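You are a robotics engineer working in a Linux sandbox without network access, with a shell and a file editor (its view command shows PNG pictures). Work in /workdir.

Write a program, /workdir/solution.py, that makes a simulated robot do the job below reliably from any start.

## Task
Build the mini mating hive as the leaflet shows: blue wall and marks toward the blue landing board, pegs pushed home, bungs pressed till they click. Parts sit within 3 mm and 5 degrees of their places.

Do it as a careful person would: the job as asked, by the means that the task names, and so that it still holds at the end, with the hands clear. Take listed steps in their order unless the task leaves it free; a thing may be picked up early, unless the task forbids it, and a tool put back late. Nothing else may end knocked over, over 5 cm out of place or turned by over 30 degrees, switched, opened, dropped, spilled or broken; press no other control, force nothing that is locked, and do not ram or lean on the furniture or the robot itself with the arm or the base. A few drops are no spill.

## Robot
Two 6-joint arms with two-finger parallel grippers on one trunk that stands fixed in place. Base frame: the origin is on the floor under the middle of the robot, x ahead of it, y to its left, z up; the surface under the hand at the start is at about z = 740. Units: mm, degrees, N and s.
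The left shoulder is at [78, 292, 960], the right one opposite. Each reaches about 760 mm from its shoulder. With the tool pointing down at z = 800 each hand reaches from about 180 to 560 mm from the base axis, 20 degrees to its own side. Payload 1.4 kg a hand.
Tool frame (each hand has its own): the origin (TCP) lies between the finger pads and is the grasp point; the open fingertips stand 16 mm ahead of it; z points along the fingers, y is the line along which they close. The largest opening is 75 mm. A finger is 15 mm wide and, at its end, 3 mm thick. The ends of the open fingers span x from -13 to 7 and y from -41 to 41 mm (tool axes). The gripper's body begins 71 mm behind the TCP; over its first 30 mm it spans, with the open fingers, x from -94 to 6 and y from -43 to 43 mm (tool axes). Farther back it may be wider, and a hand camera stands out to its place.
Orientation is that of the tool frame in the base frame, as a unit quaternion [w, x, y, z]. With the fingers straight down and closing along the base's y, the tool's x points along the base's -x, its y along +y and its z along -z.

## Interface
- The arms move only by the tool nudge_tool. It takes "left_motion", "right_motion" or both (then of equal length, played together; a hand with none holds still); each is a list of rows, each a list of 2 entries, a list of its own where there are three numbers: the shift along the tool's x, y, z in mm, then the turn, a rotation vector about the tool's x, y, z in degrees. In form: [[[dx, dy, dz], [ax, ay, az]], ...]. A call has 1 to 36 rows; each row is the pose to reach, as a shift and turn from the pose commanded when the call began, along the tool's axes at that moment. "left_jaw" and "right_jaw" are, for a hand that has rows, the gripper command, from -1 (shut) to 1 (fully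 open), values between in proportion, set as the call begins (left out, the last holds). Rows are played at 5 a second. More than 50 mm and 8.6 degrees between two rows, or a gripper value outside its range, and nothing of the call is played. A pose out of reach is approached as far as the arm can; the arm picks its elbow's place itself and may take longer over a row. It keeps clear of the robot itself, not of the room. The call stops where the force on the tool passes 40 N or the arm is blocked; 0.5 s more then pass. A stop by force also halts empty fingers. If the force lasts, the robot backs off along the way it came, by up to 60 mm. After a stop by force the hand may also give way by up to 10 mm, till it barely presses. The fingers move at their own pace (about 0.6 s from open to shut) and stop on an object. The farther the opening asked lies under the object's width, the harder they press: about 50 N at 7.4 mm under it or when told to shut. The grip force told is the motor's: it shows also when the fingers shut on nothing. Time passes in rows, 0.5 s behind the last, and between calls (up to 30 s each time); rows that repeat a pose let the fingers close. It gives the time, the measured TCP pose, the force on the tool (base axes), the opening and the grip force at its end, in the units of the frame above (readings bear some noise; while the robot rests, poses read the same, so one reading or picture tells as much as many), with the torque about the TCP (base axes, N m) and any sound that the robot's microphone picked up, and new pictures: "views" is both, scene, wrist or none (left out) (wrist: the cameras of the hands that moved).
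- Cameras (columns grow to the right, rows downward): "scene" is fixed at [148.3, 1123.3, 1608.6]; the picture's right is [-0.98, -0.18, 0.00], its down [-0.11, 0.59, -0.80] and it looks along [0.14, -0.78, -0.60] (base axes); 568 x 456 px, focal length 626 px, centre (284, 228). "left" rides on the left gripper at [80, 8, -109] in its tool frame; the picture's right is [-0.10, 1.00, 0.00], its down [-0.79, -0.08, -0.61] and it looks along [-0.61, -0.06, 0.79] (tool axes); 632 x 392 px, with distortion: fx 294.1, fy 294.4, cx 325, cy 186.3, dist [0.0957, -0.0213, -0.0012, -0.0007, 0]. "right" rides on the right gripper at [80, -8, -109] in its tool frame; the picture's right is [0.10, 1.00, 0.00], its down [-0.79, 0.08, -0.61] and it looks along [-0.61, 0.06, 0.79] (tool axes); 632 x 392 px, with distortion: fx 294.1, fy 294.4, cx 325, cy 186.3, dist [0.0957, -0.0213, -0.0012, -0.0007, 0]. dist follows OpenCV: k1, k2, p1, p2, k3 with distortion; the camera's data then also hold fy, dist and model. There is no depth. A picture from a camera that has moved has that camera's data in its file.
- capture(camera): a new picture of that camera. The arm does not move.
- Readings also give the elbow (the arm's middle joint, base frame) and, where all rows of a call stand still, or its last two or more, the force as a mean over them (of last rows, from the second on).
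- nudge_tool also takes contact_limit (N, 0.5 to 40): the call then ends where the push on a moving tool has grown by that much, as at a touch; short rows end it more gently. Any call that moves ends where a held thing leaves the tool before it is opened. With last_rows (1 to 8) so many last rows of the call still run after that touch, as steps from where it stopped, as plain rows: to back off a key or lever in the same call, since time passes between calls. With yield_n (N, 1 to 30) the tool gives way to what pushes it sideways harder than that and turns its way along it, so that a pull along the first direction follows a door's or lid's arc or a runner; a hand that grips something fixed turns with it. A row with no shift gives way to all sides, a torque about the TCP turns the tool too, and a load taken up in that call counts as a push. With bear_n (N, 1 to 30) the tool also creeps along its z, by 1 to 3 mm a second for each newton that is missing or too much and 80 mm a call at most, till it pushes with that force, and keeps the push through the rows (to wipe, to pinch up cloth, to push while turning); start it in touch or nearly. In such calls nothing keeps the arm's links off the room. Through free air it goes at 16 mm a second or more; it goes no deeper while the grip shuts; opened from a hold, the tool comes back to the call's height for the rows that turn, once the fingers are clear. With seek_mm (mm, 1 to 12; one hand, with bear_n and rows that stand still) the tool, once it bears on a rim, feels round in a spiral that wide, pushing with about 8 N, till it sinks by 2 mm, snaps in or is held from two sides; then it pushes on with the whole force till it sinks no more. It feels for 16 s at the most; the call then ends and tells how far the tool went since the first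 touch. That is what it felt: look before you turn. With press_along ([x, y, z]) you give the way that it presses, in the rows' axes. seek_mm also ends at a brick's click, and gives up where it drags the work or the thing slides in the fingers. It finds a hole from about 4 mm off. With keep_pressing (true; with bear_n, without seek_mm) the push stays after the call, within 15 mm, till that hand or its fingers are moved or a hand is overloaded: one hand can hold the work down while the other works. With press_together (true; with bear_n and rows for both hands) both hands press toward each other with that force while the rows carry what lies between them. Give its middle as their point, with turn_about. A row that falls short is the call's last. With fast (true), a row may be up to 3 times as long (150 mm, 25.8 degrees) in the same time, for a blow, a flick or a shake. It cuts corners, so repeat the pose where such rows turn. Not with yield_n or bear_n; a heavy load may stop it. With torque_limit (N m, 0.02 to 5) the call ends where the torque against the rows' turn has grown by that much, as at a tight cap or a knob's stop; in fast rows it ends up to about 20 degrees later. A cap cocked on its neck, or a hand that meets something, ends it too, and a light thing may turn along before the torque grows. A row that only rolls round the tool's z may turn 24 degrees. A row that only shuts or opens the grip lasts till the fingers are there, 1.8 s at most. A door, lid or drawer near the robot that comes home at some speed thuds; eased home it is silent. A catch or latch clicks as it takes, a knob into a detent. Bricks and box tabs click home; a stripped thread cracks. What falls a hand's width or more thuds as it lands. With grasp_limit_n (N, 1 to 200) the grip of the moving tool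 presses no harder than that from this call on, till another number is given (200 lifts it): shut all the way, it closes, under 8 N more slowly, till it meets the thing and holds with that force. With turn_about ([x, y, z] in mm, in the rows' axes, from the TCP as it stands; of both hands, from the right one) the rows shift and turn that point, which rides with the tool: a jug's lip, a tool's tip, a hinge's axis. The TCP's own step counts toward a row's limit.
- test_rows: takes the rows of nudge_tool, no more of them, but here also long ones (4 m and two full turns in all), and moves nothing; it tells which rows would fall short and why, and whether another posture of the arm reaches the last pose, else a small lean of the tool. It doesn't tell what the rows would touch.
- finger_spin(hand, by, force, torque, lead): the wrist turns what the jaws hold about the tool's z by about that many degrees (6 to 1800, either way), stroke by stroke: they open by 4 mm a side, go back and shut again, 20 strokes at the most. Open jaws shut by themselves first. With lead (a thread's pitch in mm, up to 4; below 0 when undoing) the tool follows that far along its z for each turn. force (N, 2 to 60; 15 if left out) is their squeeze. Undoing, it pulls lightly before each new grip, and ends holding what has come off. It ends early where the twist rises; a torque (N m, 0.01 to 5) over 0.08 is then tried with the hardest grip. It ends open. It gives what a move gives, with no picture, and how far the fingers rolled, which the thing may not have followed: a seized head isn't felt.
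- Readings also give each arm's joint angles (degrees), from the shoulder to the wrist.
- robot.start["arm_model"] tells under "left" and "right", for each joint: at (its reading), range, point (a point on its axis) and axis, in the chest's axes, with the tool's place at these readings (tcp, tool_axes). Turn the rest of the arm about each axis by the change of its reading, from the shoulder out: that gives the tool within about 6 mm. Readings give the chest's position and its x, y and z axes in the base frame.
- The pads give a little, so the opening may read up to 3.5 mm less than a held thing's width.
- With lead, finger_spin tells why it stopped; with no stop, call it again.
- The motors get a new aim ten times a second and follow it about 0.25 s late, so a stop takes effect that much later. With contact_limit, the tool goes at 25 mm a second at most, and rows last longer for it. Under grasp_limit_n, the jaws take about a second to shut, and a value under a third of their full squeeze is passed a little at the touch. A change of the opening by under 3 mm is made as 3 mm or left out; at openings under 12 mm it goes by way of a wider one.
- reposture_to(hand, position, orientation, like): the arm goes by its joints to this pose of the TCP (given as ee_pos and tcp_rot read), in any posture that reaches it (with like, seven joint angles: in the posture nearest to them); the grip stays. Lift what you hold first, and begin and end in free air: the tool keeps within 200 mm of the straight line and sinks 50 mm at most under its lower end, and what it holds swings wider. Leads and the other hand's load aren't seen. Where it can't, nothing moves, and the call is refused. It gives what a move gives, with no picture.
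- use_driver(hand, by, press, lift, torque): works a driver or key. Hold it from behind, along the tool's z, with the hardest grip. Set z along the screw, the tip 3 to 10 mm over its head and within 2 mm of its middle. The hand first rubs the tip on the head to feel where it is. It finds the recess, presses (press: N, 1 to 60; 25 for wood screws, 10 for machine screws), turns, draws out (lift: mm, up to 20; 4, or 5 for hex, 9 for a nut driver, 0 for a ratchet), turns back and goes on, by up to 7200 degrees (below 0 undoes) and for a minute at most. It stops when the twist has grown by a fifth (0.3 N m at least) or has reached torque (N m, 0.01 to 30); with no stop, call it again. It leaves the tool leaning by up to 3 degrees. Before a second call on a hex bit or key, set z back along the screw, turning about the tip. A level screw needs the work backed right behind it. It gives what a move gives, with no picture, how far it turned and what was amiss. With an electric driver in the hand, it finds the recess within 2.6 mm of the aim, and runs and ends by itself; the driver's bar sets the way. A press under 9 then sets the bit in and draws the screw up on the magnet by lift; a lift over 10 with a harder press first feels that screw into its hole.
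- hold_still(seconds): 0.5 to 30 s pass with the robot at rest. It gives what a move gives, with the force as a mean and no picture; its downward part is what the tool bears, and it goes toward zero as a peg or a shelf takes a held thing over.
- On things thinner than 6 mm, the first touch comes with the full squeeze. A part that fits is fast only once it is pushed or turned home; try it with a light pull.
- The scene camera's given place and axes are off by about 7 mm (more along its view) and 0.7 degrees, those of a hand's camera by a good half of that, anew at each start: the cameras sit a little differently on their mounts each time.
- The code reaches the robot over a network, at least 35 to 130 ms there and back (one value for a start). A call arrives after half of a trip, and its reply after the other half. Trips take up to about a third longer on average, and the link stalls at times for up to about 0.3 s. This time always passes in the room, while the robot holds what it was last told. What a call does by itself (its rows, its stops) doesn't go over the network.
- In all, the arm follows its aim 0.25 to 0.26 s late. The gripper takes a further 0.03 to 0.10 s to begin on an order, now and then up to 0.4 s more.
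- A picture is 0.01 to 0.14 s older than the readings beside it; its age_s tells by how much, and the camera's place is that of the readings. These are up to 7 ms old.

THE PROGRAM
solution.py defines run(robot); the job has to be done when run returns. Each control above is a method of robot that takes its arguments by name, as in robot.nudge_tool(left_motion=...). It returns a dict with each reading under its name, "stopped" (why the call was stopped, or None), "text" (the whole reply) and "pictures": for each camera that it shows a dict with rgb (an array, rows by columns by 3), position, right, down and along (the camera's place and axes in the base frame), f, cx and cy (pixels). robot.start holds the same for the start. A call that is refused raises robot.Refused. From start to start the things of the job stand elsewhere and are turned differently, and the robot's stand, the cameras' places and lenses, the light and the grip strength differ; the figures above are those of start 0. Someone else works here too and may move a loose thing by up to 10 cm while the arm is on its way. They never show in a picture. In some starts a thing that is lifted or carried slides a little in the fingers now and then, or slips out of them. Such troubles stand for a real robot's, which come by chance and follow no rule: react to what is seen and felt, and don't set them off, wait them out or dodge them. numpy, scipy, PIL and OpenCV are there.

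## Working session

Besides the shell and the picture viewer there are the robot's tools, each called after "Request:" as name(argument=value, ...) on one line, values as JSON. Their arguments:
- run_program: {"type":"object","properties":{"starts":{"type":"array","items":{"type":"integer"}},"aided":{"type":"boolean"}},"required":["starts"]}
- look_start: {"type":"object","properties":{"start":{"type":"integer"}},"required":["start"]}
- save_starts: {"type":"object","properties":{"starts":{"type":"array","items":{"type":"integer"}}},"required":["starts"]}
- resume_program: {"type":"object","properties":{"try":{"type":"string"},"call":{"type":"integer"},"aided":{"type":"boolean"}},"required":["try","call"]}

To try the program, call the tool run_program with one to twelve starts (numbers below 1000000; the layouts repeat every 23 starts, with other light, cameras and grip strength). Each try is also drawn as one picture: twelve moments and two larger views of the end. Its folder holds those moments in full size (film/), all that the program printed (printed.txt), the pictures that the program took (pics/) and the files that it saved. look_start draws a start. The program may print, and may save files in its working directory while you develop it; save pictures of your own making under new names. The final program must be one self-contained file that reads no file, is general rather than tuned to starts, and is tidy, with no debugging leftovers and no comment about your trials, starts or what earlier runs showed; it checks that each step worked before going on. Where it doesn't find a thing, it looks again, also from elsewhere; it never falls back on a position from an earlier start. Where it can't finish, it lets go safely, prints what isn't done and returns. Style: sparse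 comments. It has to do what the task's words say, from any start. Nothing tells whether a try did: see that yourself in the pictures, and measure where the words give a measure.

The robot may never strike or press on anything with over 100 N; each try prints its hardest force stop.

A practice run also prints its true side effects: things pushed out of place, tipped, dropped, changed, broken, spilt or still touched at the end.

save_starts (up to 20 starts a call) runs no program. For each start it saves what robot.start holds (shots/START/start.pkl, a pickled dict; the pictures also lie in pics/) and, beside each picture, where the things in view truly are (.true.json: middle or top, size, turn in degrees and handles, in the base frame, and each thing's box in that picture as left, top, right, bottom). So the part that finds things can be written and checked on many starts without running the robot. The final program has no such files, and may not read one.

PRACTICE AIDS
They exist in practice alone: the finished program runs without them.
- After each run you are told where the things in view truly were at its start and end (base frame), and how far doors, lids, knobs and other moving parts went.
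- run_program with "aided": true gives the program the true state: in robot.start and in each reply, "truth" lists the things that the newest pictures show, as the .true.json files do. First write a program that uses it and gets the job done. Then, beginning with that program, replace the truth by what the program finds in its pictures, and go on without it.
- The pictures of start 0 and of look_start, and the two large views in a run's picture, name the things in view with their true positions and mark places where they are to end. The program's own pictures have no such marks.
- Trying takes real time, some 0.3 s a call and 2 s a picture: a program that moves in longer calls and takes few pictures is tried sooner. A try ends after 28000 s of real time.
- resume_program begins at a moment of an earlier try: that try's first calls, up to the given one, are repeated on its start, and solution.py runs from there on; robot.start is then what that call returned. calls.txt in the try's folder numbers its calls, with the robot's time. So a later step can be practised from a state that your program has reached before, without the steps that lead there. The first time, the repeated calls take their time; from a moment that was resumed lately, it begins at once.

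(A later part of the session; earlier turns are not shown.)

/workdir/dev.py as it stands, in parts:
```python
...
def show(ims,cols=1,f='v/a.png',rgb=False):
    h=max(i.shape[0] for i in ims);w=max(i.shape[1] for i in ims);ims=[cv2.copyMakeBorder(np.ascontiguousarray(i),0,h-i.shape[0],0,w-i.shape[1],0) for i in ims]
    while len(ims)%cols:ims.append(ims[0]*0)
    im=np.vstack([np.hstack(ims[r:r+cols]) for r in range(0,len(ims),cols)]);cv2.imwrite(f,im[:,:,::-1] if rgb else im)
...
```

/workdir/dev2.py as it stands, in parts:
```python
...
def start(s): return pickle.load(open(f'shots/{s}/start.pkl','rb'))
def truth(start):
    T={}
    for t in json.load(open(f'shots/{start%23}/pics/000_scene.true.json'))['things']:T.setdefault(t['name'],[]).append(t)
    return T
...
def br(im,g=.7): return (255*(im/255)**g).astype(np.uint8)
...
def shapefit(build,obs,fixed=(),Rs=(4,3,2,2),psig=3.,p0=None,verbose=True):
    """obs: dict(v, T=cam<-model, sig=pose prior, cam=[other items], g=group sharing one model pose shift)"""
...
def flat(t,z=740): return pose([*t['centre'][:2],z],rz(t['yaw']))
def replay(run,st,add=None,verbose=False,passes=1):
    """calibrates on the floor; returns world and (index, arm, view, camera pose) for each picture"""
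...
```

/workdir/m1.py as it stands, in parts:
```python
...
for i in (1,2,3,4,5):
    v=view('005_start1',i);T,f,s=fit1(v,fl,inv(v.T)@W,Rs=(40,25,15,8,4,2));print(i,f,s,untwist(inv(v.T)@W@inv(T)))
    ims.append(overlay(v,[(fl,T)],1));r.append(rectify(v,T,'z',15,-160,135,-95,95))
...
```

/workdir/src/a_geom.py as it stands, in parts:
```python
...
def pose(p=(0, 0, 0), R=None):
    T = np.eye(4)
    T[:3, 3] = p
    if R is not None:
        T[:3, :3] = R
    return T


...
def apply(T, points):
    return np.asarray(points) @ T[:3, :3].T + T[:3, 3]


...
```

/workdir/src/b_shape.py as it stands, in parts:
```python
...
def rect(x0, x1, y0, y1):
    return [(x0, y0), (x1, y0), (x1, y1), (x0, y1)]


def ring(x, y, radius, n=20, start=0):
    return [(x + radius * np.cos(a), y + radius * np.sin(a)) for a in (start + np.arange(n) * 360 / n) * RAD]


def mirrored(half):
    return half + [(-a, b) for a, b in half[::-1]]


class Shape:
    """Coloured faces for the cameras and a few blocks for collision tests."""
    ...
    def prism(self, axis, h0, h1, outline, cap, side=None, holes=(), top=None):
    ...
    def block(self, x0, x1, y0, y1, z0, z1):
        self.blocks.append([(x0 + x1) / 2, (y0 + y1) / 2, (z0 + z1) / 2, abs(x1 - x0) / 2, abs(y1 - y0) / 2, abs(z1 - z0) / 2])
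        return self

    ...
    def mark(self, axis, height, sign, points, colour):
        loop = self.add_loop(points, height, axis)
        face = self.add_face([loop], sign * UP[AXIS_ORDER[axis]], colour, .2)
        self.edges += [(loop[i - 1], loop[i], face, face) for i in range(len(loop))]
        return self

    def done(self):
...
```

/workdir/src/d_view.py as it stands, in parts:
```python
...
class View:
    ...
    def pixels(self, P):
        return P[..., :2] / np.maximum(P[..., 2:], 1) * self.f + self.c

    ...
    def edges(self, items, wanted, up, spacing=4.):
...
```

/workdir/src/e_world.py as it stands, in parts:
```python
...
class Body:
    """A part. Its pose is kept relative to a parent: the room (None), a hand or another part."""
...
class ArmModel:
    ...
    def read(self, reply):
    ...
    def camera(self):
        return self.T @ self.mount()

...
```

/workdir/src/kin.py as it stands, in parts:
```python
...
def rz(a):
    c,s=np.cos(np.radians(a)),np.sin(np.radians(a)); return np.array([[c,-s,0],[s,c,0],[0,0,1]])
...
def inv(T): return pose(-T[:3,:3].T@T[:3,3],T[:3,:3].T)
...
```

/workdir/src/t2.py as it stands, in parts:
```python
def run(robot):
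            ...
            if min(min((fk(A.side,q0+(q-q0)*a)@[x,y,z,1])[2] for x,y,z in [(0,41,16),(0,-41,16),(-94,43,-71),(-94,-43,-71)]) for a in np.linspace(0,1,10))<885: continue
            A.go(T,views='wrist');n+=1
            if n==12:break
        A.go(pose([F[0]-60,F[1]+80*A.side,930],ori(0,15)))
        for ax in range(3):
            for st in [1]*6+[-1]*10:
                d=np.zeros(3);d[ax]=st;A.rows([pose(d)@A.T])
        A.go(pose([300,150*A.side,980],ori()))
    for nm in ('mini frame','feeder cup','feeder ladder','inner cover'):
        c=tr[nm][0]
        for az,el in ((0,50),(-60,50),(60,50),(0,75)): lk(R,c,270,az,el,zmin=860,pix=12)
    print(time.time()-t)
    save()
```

View /workdir/v/a.png

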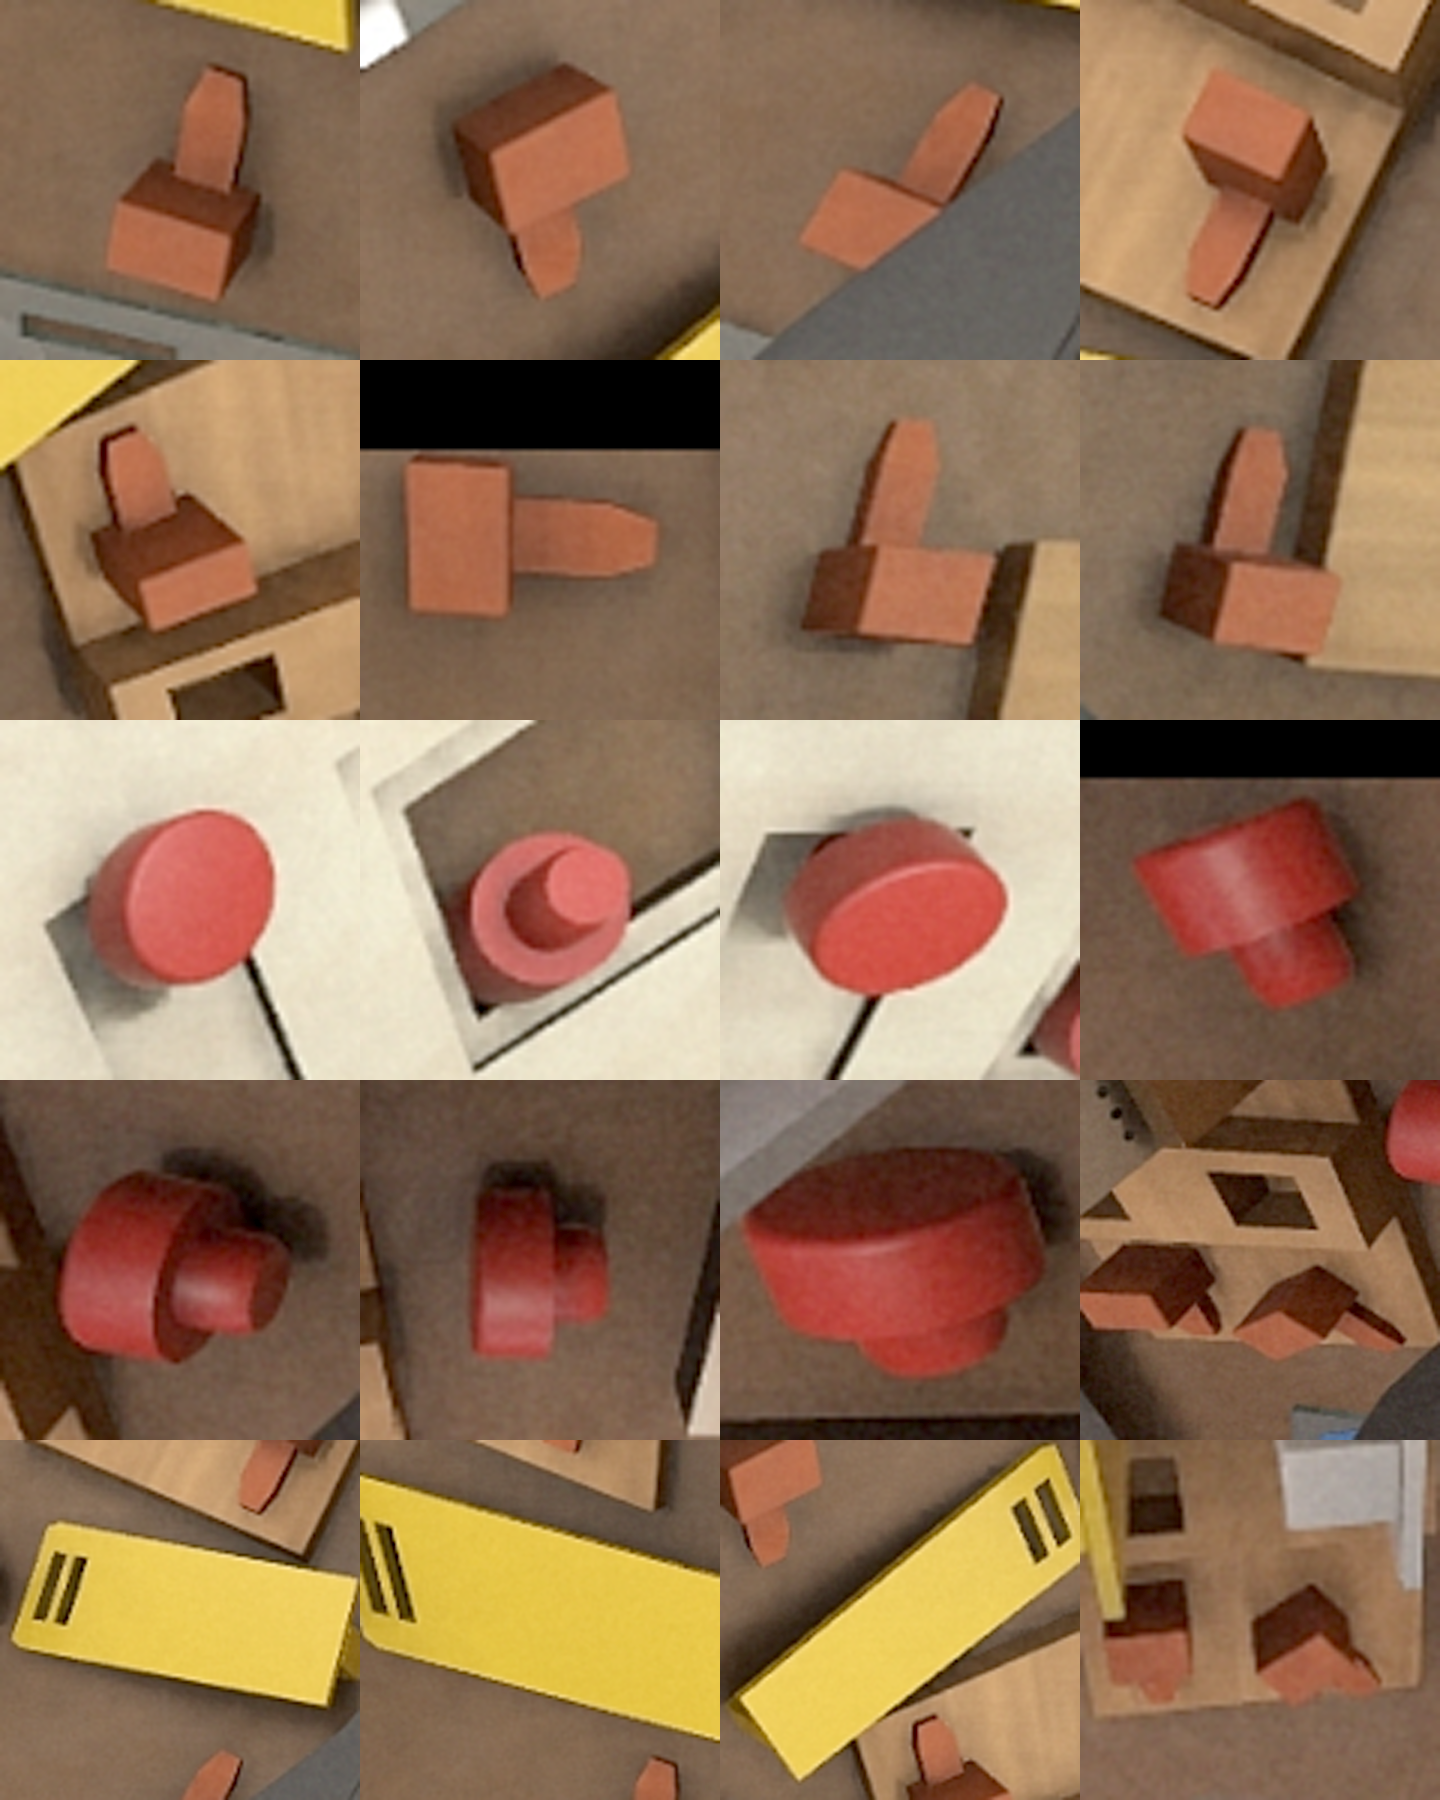

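```bash
cd /workdir; cat > src/c_parts.py <<'E'
PLY, BURNT, RACK, PINE = (228, 200, 170), (45, 30, 22), (185, 130, 85), (235, 220, 175)
BLUE, GREEN, ORANGE, YELLOW, WHITE = (60, 120, 200), (50, 125, 60), (190, 100, 25), (230, 200, 55), (215, 213, 210)
RED, BRICK, STEEL, GLASS, BLACK, WAX = (205, 50, 48), (195, 90, 60), (100, 100, 102), (112, 110, 102), (38, 38, 40), (180, 140, 35)


def floor_shape():
    slots = [rect(x0, x1, y - 2.8, y + 2.8) for x0, x1 in ((-78.4, -41.6), (8.6, 31.4)) for y in (60, -60)]
    outline, shape = rect(-125, 125, -85, 85), Shape()
    shape.prism("z", 10, 15, outline, PLY, BURNT, slots + [rect(-74.8, 26.8, -35.8, 35.8), rect(58.25, 98.75, -41.75, 41.75)])
    shape.prism("z", 0, 10, outline, PLY, BURNT, slots + [rect(-66, 18, -27, 27)])
    shape.block(-125, -66, -85, 85, 0, 15).block(18, 125, -85, 85, 0, 15).block(-66, 18, 27, 85, 0, 15).block(-66, 18, -85, -27, 0, 15)
    return shape.box(-150, -125, -45, 45, 0, 15, BLUE, BURNT).done()


def cut(x, half, z0, z1, flare, depth):
    """Outline of a slot from its mouth at z0 to z1, from low x to high x."""
    neck = z0 + np.sign(z1 - z0) * depth
    return [(x - half - flare, z0), (x - half, neck), (x - half, z1), (x + half, z1), (x + half, neck), (x + half + flare, z0)]


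def long_wall_shape(L=118., b=14., H=114., s0=-103.5, s1=55.5, s2=103.5, sw=2.8, sz=64., sf=2., sd=4., n0=-75., npitch=34., nw=6.8, nz=107., nf=2., nd=3., tw=18., tw2=11., tf=2., td=4.):
    top = cut(s0, sw, H, sz, sf, sd) + [p for k in range(4) for p in cut(n0 + npitch * k, nw, H, nz, nf, nd)] + cut(s1, sw, H, sz, sf, sd) + cut(s2, sw, H, sz, sf, sd)
    tabs = [p for x, w in ((20, tw2), (-60, tw)) for p in ((x + w, b), (x + w, td), (x + w - tf, 0), (x - w + tf, 0), (x - w, td), (x - w, b))]
    return Shape().prism("y", -2.5, 2.5, [(-L, b), (-L, H), *top, (L, H), (L, b), *tabs], PLY, BURNT).block(-L, L, -2.5, 2.5, b, H).block(-78, 31, -2.5, 2.5, 0, b).done()


def end_wall_shape(colour=BLUE, L=75.5, H=100., sx=60., sw=2.8, sz=50., sf=2., sd=8., tw=14., tz=123., tf=3., td=4., hw=5.5, h0=107., h1=114., ew=13., ez=14., r0=16., r1=29., r2=20.5, rz0=0., rz1=50., ry0=6.5, ry1=9.5):
    slots = cut(-sx, sw, 0, sz, sf, sd), cut(sx, sw, 0, sz, sf, sd)
    outline = [(-L, H), (-L, 0), *slots[0], (-ew, 0), (-ew, ez), (ew, ez), (ew, 0), *slots[1], (L, 0), (L, H), *mirrored([(tw, H), (tw, tz - td), (tw - tf, tz)])]
    shape = Shape().prism("y", -2.5, 2.5, outline, colour, BURNT, [rect(-hw, hw, h0, h1)])
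    for s in (1, -1):
        shape.prism("z", rz0, rz1, [(s * x, y) for x, y in ((r2, -2.5), (r1, -2.5), (r1, -ry1), (r0, -ry1), (r0, -ry0), (r2, -ry0))], PLY)
    return shape.block(-L, L, -2.5, 2.5, 0, H).block(-tw, tw, -2.5, 2.5, H, tz).block(-r1, r1, -ry1, -2.5, 0, rz1).done()


def partition_shape(L=75.5, H=100., sx=60., sw=2.8, sz=50., sf=2., sd=8., x0=4., x1=43., z0=63., dz=10., hz=2.):
    outline = [(-L, H), (-L, 0), *cut(-sx, sw, 0, sz, sf, sd), *cut(sx, sw, 0, sz, sf, sd), (L, 0), (L, H)]
    gaps = [rect(s * x0, s * x1, z0 + dz * k - hz, z0 + dz * k + hz) for s in (1, -1) for k in range(3)]
    return Shape().prism("y", -2.5, 2.5, outline, ORANGE, BURNT, gaps).block(-L, L, -2.5, 2.5, 0, H).done()


def screen_shape(L=50., W=35., t=2., fl=25., fw=3.5, H=20., x0=-39., dx=6., sw=1.2, y0=8., y1=26.):
    gaps = [rect(x0 + dx * k - sw, x0 + dx * k + sw, s * y0, s * y1) for k in range(14) for s in (1, -1)]
    shape = Shape().prism("z", 0, t, rect(-L, L, -W, W), STEEL, holes=gaps).block(-L, L, -W, W, 0, t)
    return shape.box(-fl, fl, -fw, fw, t, H, STEEL).done()


def cup_shape(L=41., W=19.5, H=97., t=2., L0=41., W0=19.5):
    return Shape().prism("z", 0, H, rect(-L0, L0, -W0, W0), WHITE, holes=[rect(t - L, L - t, t - W, W - t)], top=rect(-L, L, -W, W)).block(-L, L, -W, W, 0, H).done()


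def ladder_shape(L=36., W=15., t=4., pl=34., pw=3., H=99.):
    return Shape().box(-L, L, -W, W, 0, t, BLACK).box(-pl, pl, -pw, pw, t, H, BLACK).done()


def frame_shape(L=56.5, W=9., z0=64., H=76., ll=65.5, lw=6.2, lz=69., s0=44., s1=50., sw=8., bz=6., cw=2.):
    shape = Shape().box(-L, L, -W, W, z0, H, PINE).box(-s0, s0, -sw, sw, 0, bz, PINE).box(-s0, s0, -cw, cw, bz, z0, WAX)
    for s in (1, -1):
        shape.box(s * L, s * ll, -lw, lw, lz, H, PINE).box(s * s0, s * s1, -sw, sw, 0, z0, PINE)
    return shape.done()


def slide_shape(colour=YELLOW, W=20., t=1.75, H=96., c=3., cz=3., kw=7., kd=18., k0=80., k1=96.):
    shape = Shape().prism("y", -t, t, mirrored([(W - c, 0), (W, cz), (W, H)]), colour).block(-W, W, -t, t, 0, H)
    return shape.box(-kw, kw, -kd, -t, k0, k1, colour).done()


def cover_shape(L=113., W=67.5, t=3., sx=103., sw=3., sl=14.5, x0=-59., x1=75., y1=30., R=13., r=9.3, H=23., hx=-93., hy=-45., hr=15.):
    shape = Shape().prism("z", 0, t, rect(-L, L, -W, W), GLASS, holes=[rect(x - sw, x + sw, -sl, sl) for x in (-sx, sx)]).block(-L, L, -W, W, 0, t)
    for x, y in ((x0, 0), (x1, y1)):
        shape.prism("z", t, H, ring(x, y, R), WHITE, GLASS, [ring(x, y, r)]).block(x - R, x + R, y - R, y + R, t, H)
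    return shape.mark("z", t, 1, ring(hx, hy, hr, 6), BLUE).done()


def lid_shape(L=125., W=75., t=4., sx=103., sw=3., sl=14.5, x0=-59., x1=75., y1=30., r=15., hl=25., hw=7., H=26., hx=-93., hy=-45., hr=15.):
    holes = [rect(x - sw, x + sw, -sl, sl) for x in (-sx, sx)] + [ring(x0, 0, r), ring(x1, y1, r)]
    shape = Shape().prism("z", 0, t, rect(-L, L, -W, W), PLY, BURNT, holes).block(-L, L, -W, W, 0, t)
    return shape.box(-hl, hl, -hw, hw, t, H, BRICK).mark("z", t, 1, ring(hx, hy, hr, 6), BLUE).done()


def peg_shape(hl=12., hw=9., H=22., tl=20., tw=5., tn=13., te=2.8, z0=.5, z1=5.):
    shape = Shape().prism("z", z0, z1, [(0, -tw), (tn, -tw), (tl, -te), (tl, te), (tn, tw), (0, tw)], BRICK).block(0, tl, -tw, tw, z0, z1)
    return shape.box(-hl, 0, -hw, hw, 0, H, BRICK).done()


def bung_shape(R=16., H=14., r0=9., r1=8., S=15.):
    shape = Shape().prism("z", 0, H, ring(0, 0, R), RED).prism("z", -S, 0, ring(0, 0, r1), RED, top=ring(0, 0, r0))
    return shape.block(-R, R, -R, R, 0, H).block(-r0, r0, -r0, r0, -S, 0).done()
E
cat >> dev2.py <<'E'
def obs_for(V,T,idx=None,others=(),g=None,gsig=(2,2,.5,.7,.7,1.5),**k):
    return [dict(v=v,T=inv(v.C)@T,cam=v.own+[(s,inv(v.C)@X) for s,X in others],g=g,gsig=gsig,**k) for i,v in V.items() if idx is None or i in idx]
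def ovl(obs,shape,n=6,r=None,cols=3,size=500):
    ims=[]
    for ob in sorted([o for o in obs if 'inl' in o],key=lambda o:apply(o['T'],shape.centre)[2])[:n]:
        v=ob['v'];uv=v.pixels(apply(ob['T'],shape.vertices));lo=np.maximum(uv.min(0)-8,0).astype(int);hi=np.minimum(uv.max(0)+8,(v.w,v.h)).astype(int);s=size/max(hi-lo)
        im=br(cv2.resize(v.rgb[lo[1]:hi[1],lo[0]:hi[0]],None,fx=s,fy=s,interpolation=cv2.INTER_CUBIC))
        for p in v.edges([(shape,ob['T'])]+ob['cam'],[0],v.camera[2,:3],2.)[0].uv: cv2.circle(im,tuple(np.round(((p-lo+.5)*s-.5)*16).astype(int)),12,(0,255,0),-1,cv2.LINE_AA,4)
        ims.append(im)
    return ims
E
cat > f1.py <<'E'
exec(open('dev2.py').read())
def add(W,st):
    t=truth(st);fl=[1,1,.01,.01,.01,1]
    Body(W,'screen',screen_shape(),flat(t['floor screen'][0]),fl)
    if st==1:Body(W,'lid',lid_shape(),pose([320,450,740],rz(-90))@pose([-35,-53,0],rz(7))@pose([0,3,0]),[3,3,.01,.01,.01,1])
    Body(W,'cover',cover_shape(),flat(t['inner cover'][0]),fl)
    Body(W,'cup',cup_shape(),flat(t['feeder cup'][0]),fl)
D={st:replay(r,st,lambda W:add(W,st),passes=2) for r,st in (('005_start1',1),('006_start15',15),('006_start21',21),('006_start35',35),('006_start36',36))}
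def B(st,n): return [b for b in D[st][0].bodies if b.name==n][0].T
E
python3 - <<'E'
exec(open('f1.py').read())
ims=[]
o=obs_for(D[1][1],B(1,'screen'),(4,5,7,10,11,12,18),g=1);p=shapefit(screen_shape,o);ims+=ovl(o,screen_shape(**p),2)
o=obs_for(D[1][1],B(1,'lid'),(12,13,16,17,18),g=1);p=shapefit(lid_shape,o);ims+=ovl(o,lid_shape(**p),2)
o=sum([obs_for(D[s][1],B(s,'cover'),range(127,140),g=s) for s in (15,21,35,36)],[]);p=shapefit(cover_shape,o);ims+=ovl(o,cover_shape(**p),2)
o=sum([obs_for(D[s][1],B(s,'cup'),range(127,140),g=s) for s in (15,21,35,36)],[]);p=shapefit(cup_shape,o);ims+=ovl(o,cup_shape(**p),2)
o=sum([obs_for(D[s][1],flat(truth(s)['feeder ladder'][0]),range(127,140),g=s) for s in (15,21,35,36)],[]);p=shapefit(ladder_shape,o);ims+=ovl(o,ladder_shape(**p),2)
o=[]
for s in (15,21,35,36):
    F=[flat(t,750) for t in truth(s)['mini frame']]
    for k in range(4):o+=obs_for(D[s][1],F[k],range(127,135),g=(s,k),others=[(frame_shape(),F[j]) for j in range(4) if j!=k],gsig=(2,2,.3,3,.3,1.5))
p=shapefit(frame_shape,o);ims+=ovl(o,frame_shape(**p),2)
show(ims,4)
E
```

```text
L=49.92 W=34.89 t=3.55(±0.3) fl=24.80(±0.2) fw=3.73 H=20.28(±0.4) x0=-39.04 dx=6.00 sw=1.24 y0=7.98 y1=25.98
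inl [0.91 0.93 0.94 0.98 0.99] 7
L=124.70(±0.2) W=74.84 t=5.41(±0.4) sx=102.29(±0.2) sw=3.16 sl=14.69(±0.3) x0=-57.80(±0.2) x1=73.80(±0.2) y1=29.97 r=15.58 hl=27.76(±0.3) hw=7.55 H=26.86(±0.5) hx=-91.85(±0.3) hy=-44.92(±0.2) hr=15.14(±0.2)
inl [0.86 0.86 0.93 0.93 0.94] 5
L=113.12 W=67.50 t=3.57(±0.2) sx=102.66 sw=3.22 sl=14.74 x0=-58.17 x1=74.09 y1=30.00 R=14.11 r=10.61 H=23.52(±0.2) hx=-92.19 hy=-45.13 hr=14.91
inl [0.77 0.9  0.93 0.95 1.  ] 41
L=40.47 W=18.56 H=96.84(±0.2) t=-0.05 L0=40.49 W0=18.84
inl [0.07 0.61 0.73 0.85 1.  ] 36
L=37.04 W=15.70 t=2.06(±0.3) pl=33.33 pw=2.01 H=98.33(±0.3)
inl [0.3  0.55 0.73 0.86 1.  ] 30
L=56.63 W=9.07 z0=63.85 H=75.82 ll=65.77 lw=6.06 lz=69.62(±0.2) s0=45.32 s1=51.00 sw=7.82 bz=4.79(±0.2) cw=0.70
inl [0.51 0.8  0.85 0.94 1.  ] 112
```

View /workdir/v/a.png

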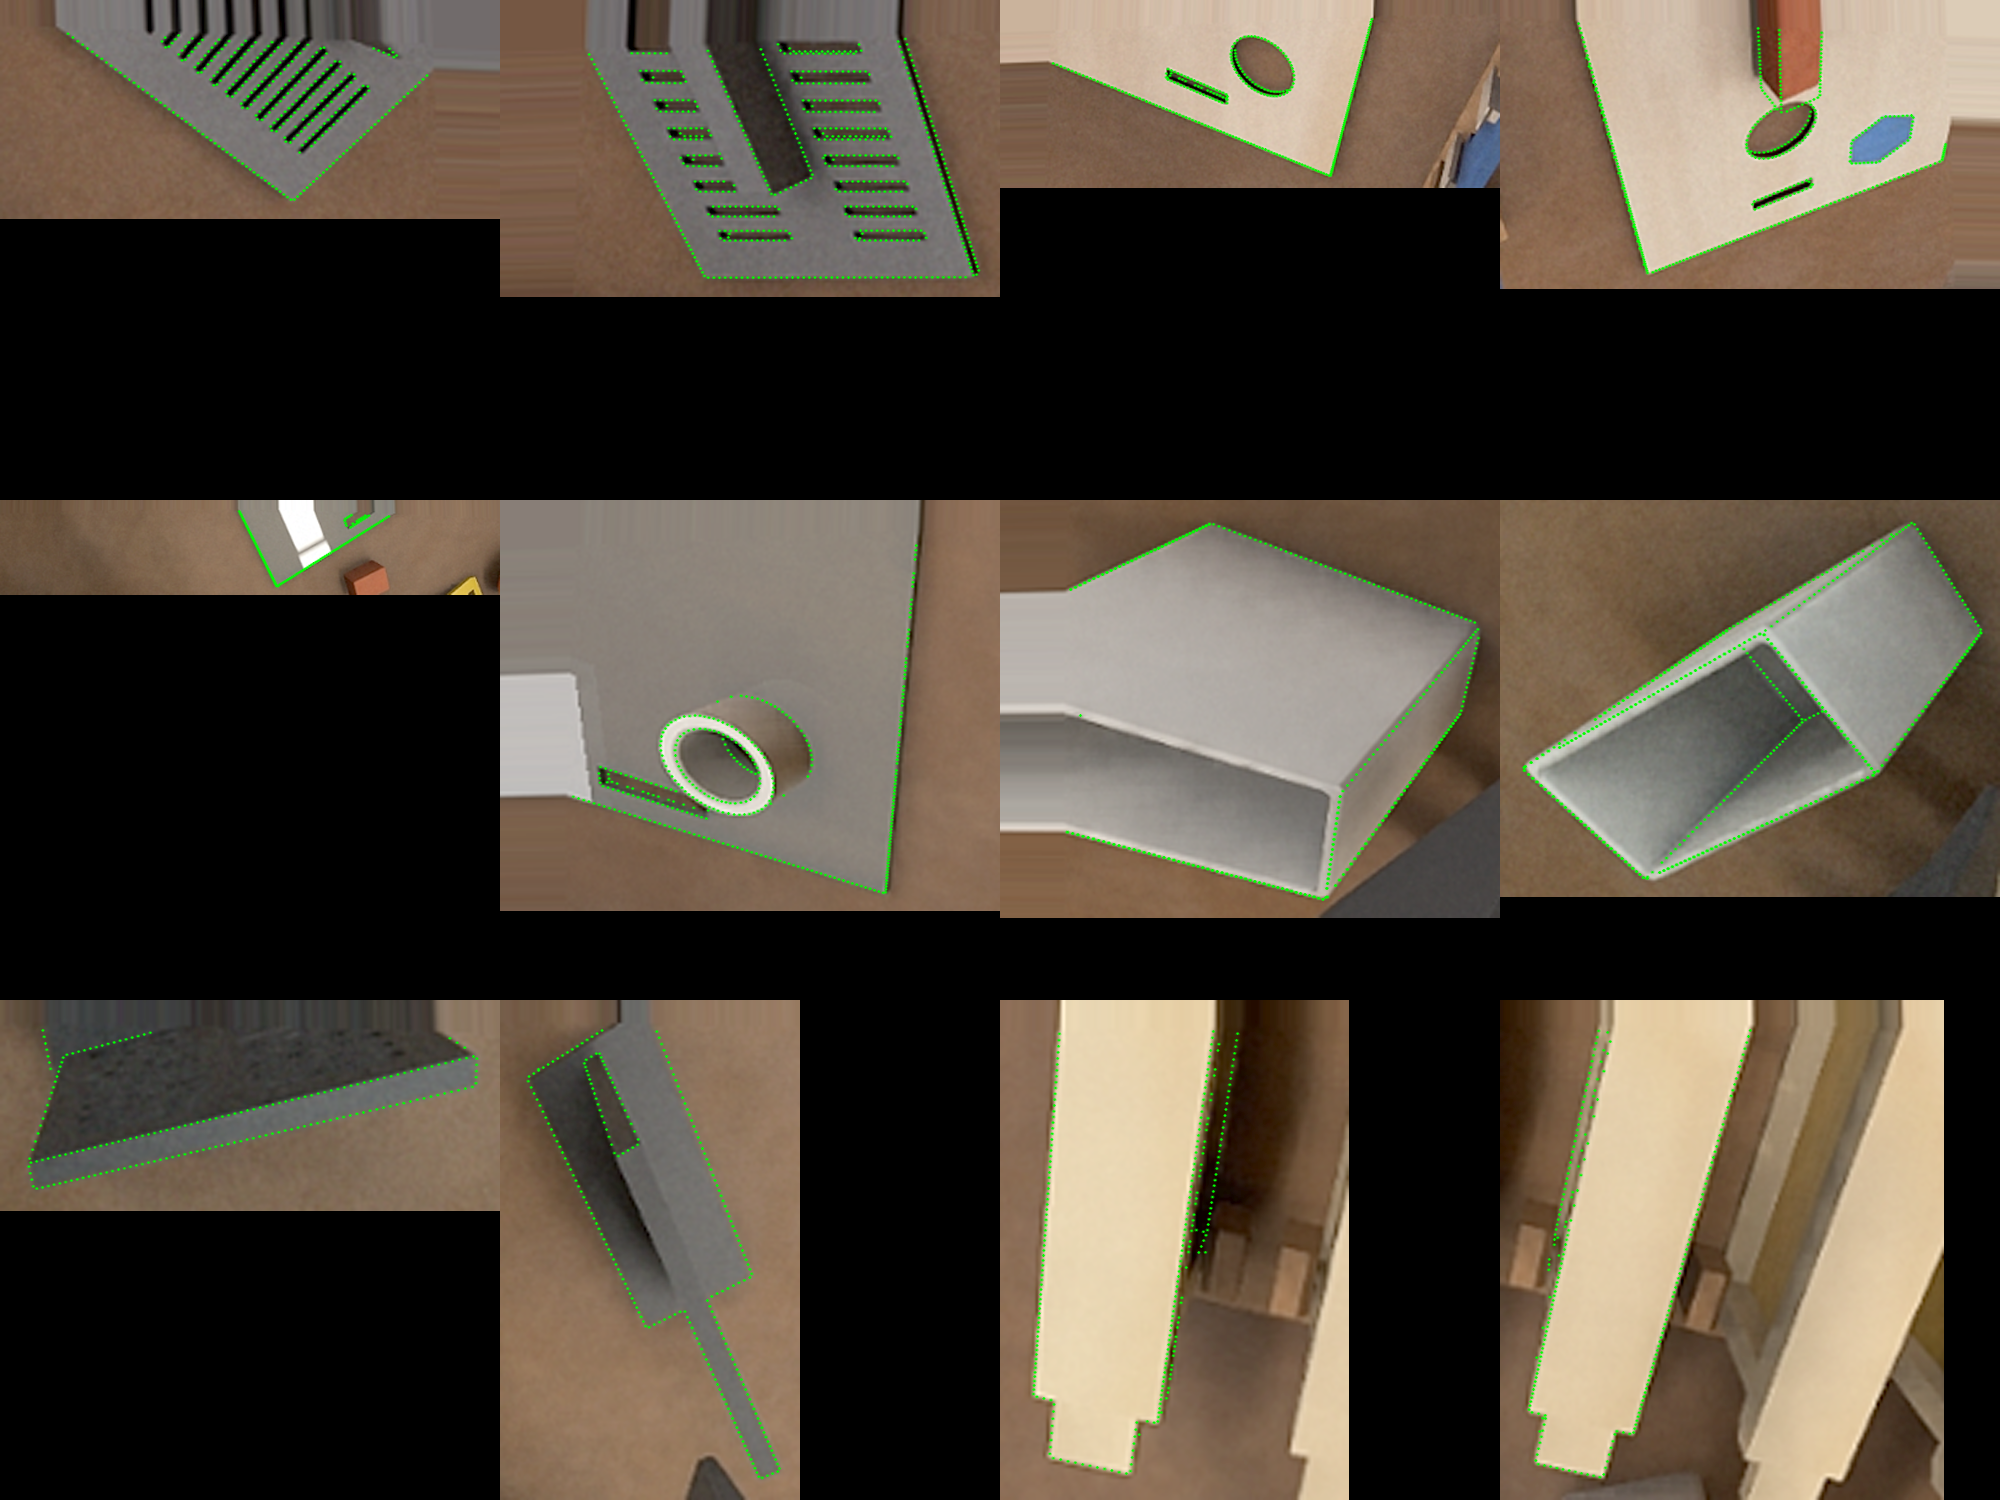

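```bash
cd /workdir; python3 - <<'E'
s=open('src/c_parts.py').read()
for a,b in [("def screen_shape(L=50., W=35., t=2., fl=25., fw=3.5,","def screen_shape(L=50., W=35., t=3.5, fl=25., fw=3.75,"),
("def lid_shape(L=125., W=75., t=4., sx=103., sw=3., sl=14.5, x0=-59., x1=75., y1=30., r=15., hl=25., hw=7., H=26., hx=-93.,","def lid_shape(L=125., W=75., t=5., sx=102.5, sw=3.2, sl=14.7, x0=-58., x1=74., y1=30., r=15.6, hc=2., hl=25., hw=7., H=27., hx=-92.,"),
("shape.box(-hl, hl, -hw, hw, t, H, BRICK)","shape.box(hc - hl, hc + hl, -hw, hw, t, H, BRICK)"),
("t=3., sx=103., sw=3., sl=14.5, x0=-59., x1=75., y1=30., R=13., r=9.3, H=23., hx=-93.,","t=3., sx=102.5, sw=3.2, sl=14.7, x0=-58., x1=74., y1=30., R=14., r=10.5, H=23., hx=-92.,"),
("L=36., W=15., t=4., pl=34., pw=3.,","L=36., W=15., t=3., pl=33., pw=2.,"),
("lw=6.2, lz=69., s0=44., s1=50., sw=8., bz=6., cw=2.","lw=6., lz=70., s0=45., s1=51., sw=8., bz=5., cw=1."),
("s0=-103.5, s1=55.5, s2=103.5","s0=-102.5, s1=54.5, s2=102.5")]:
    assert a in s,a;s=s.replace(a,b)
open('src/c_parts.py','w').write(s)
E
python3 - <<'E'
exec(open('f1.py').read())
V=D[1][1];t=truth(1)
o=obs_for(V,B(1,'lid'),(12,13,16,17,18),g=1);p=shapefit(lid_shape,o)
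Ts=[flat(t['entrance wall'][0],750)@pose([0,3.5,0]),flat(t['vent wall'][0],750)@pose([0,3.5,0]),flat(t['feeder partition'][0],750)]+[flat(x,750) for x in t['long side wall']]
S=[end_wall_shape(),end_wall_shape(GREEN),partition_shape(),long_wall_shape(),long_wall_shape()]
def ob(k): return obs_for(V,Ts[k],range(12,19),g=k,others=[(S[j],Ts[j]) for j in range(5) if j!=k],gsig=(2,2,.5,1.5,.3,1.5),sig=(1.5,1.5,1.5,.4,.4,.4))
ims=[]
o=ob(0);p=shapefit(end_wall_shape,o);ims+=ovl(o,end_wall_shape(**p),3,size=600)
o=ob(2);p=shapefit(partition_shape,o,Rs=(6,4,3,2));ims+=ovl(o,partition_shape(**p),1,size=600)
o=ob(3)+ob(4);p=shapefit(long_wall_shape,o);ims+=ovl(o,long_wall_shape(**p),2,size=600)
show(ims,3)
R=Ts[0]@pose([0,0,-10])
im=[R4(V[i],inv(V[i].C)@R,'z',10,-130,130,-40,170,2.8) for i in (14,18)]
V=D[21][1];F=flat(truth(21)['mini frame'][0])
im+=[R4(V[i],inv(V[i].C)@F,'z',z,-90,90,-35,145,3.2) for i,z in ((134,10),)]
V=D[15][1];F=flat(truth(15)['mini frame'][0])
im+=[R4(V[i],inv(V[i].C)@F,'z',z,-90,90,-35,145,3.2) for i,z in ((133,10),)]
show(im,2,'v/b.png')
E
```

```text
L=124.84(±0.2) W=74.91 t=5.75(±0.4) sx=102.39(±0.2) sw=3.16 sl=14.71(±0.3) x0=-57.89(±0.2) x1=73.89(±0.2) y1=30.00 r=15.61 hc=3.13(±0.3) hl=24.71(±0.2) hw=7.56 H=27.15(±0.5) hx=-91.95(±0.3) hy=-44.95(±0.2) hr=15.15(±0.2)
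inl [0.87 0.94 0.94 0.96 0.98] 5
L=75.40(±0.2) H=99.94(±0.5) sx=60.04(±0.2) sw=2.90 sz=50.18(±0.6) sf=0.96(±0.6) sd=7.21(±2.8) tw=13.90 tz=122.99(±0.5) tf=2.83(±0.3) td=4.22(±0.7) hw=5.66(±0.3) h0=107.58(±0.6) h1=114.75(±0.6) ew=11.51(±0.3) ez=16.53(±0.5) r0=15.93 r1=28.97 r2=23.25(±0.3) rz0=0.23(±0.7) rz1=50.30(±0.5) ry0=8.22(±0.6) ry1=9.02(±0.2)
inl [0.57 0.73 0.8  0.91 0.94] 7
L=75.59(±0.4) H=99.77(±0.8) sx=60.07(±0.5) sw=2.91(±0.3) sz=50.10(±1.5) sf=1.30(±1.0) sd=8.01(±2.9) x0=3.23(±1.3) x1=44.02(±0.5) z0=63.53(±0.8) dz=10.14(±0.2) hz=2.52(±0.2)
inl [0.63 0.9  0.93 0.95 1.  ] 6
L=117.95(±0.4) b=13.08(±1.0) H=113.37(±0.7) s0=-102.53(±0.4) s1=54.43(±0.3) s2=102.45(±0.3) sw=2.78 sz=62.91(±0.9) sf=2.39(±0.3) sd=4.03(±0.5) n0=-74.97(±0.3) npitch=33.96 nw=6.44 nz=105.89(±0.7) nf=1.63(±0.3) nd=3.60(±0.9) tw=17.59(±1.4) tw2=11.01(±1.2) tf=2.49(±2.6) td=4.28(±2.9)
inl [0.82 0.89 0.9  0.91 0.95] 12
```

View /workdir/v/a.png

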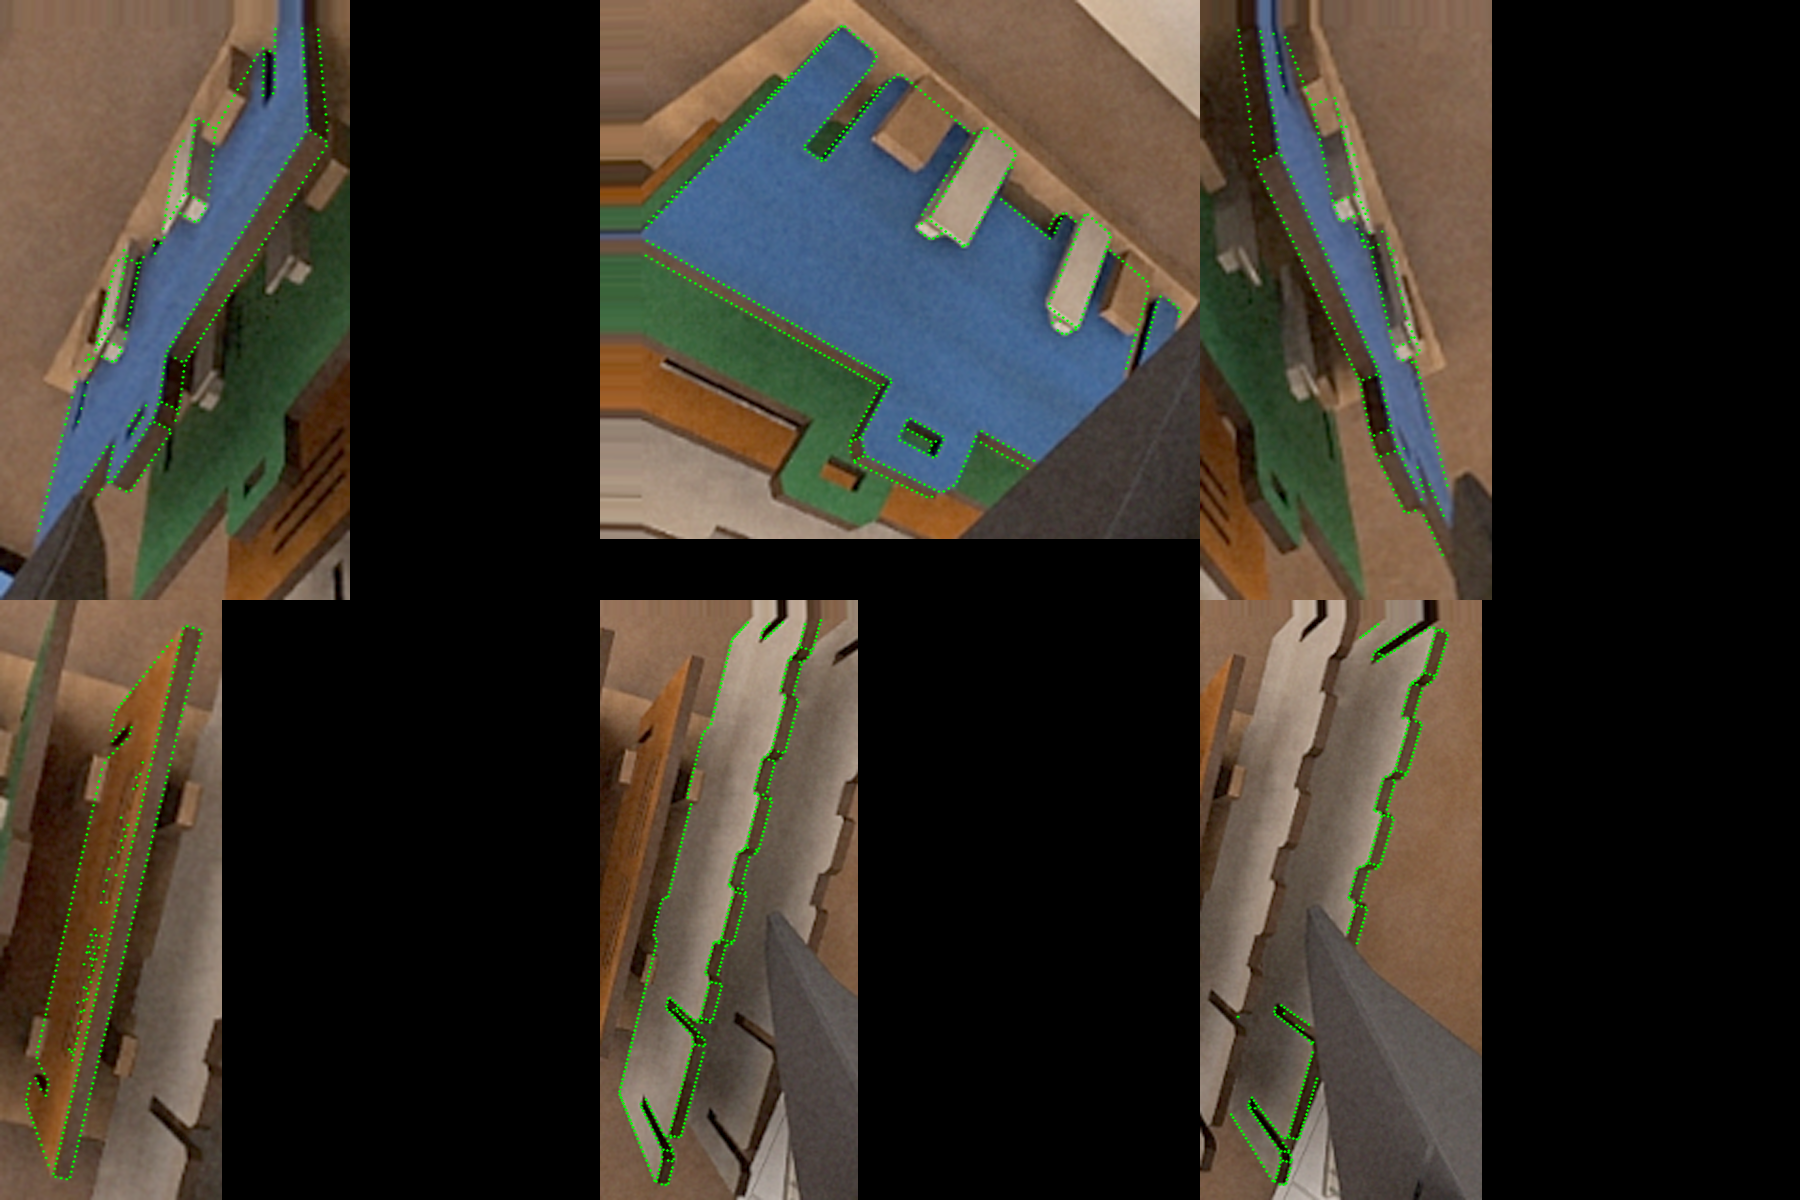

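View /workdir/v/b.png

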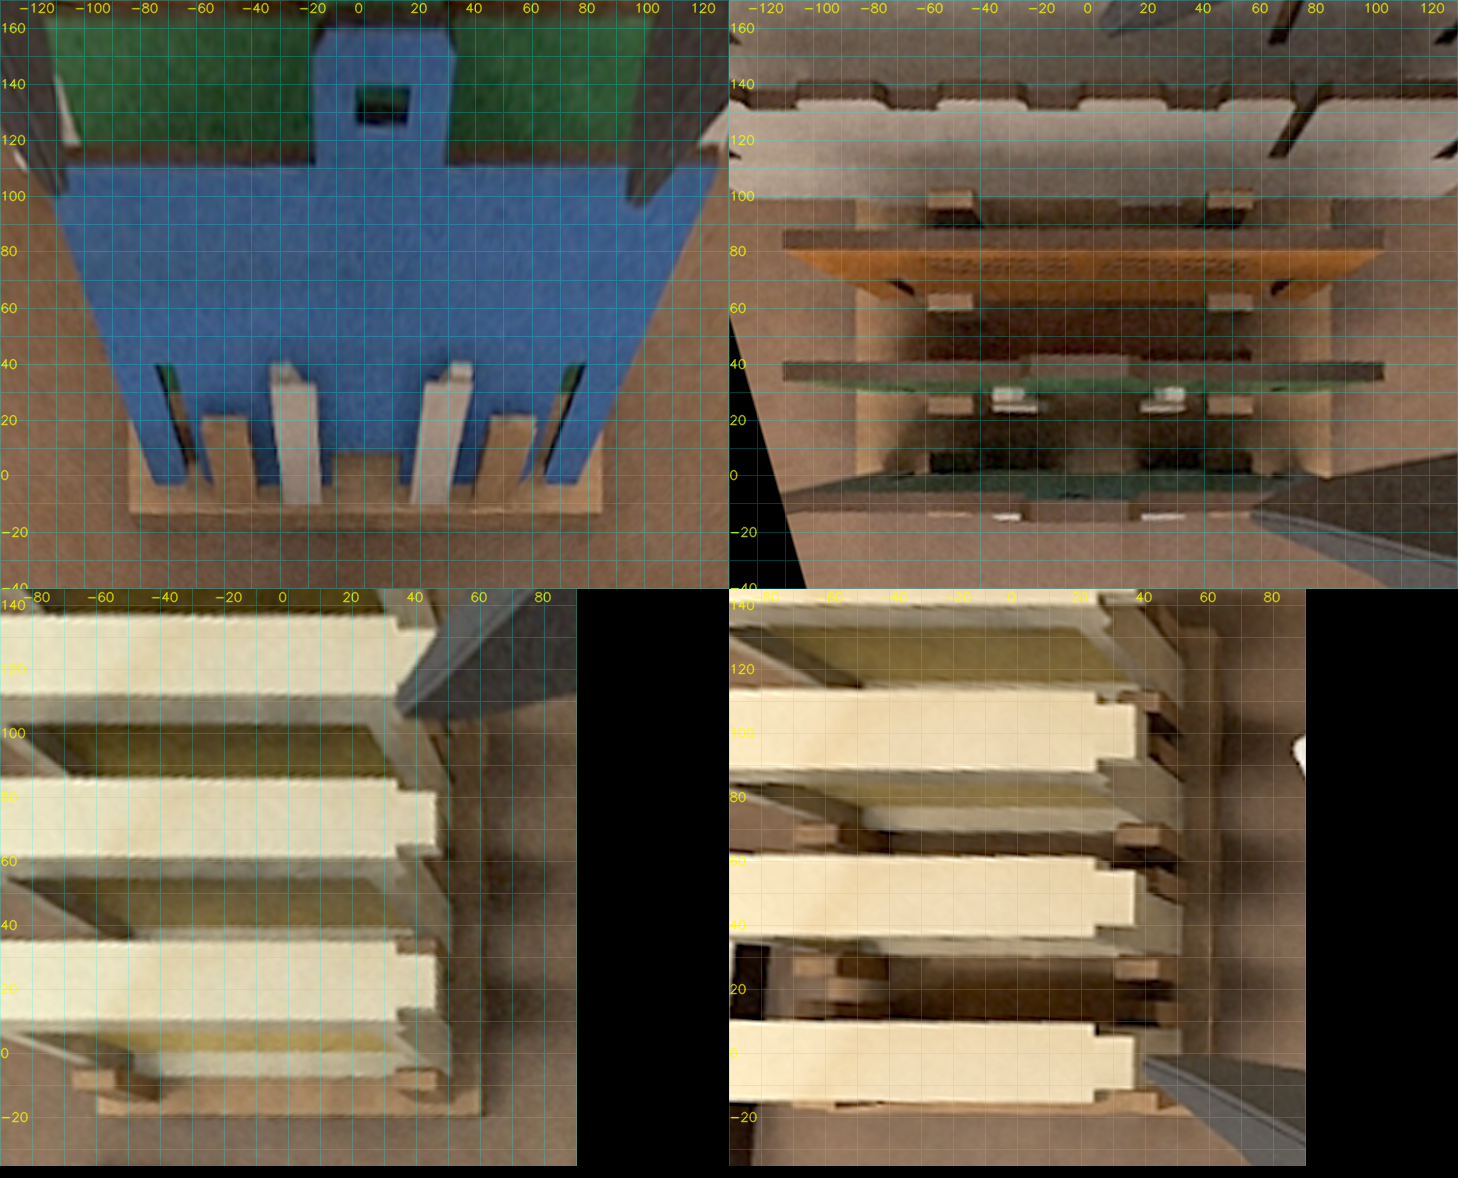

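```bash
cd /workdir; python3 - <<'E'
exec(open('dev2.py').read())
ims=[]
for s in range(23):
    st=start(s);im=st['pictures']['scene']['rgb'].copy();im=cv2.resize(im,None,fx=.66,fy=.66,interpolation=cv2.INTER_AREA);cv2.putText(im,str(s),(5,20),0,.7,(255,255,0),2);ims.append(im)
show(ims,5)
E
```

```text
(no output)
```

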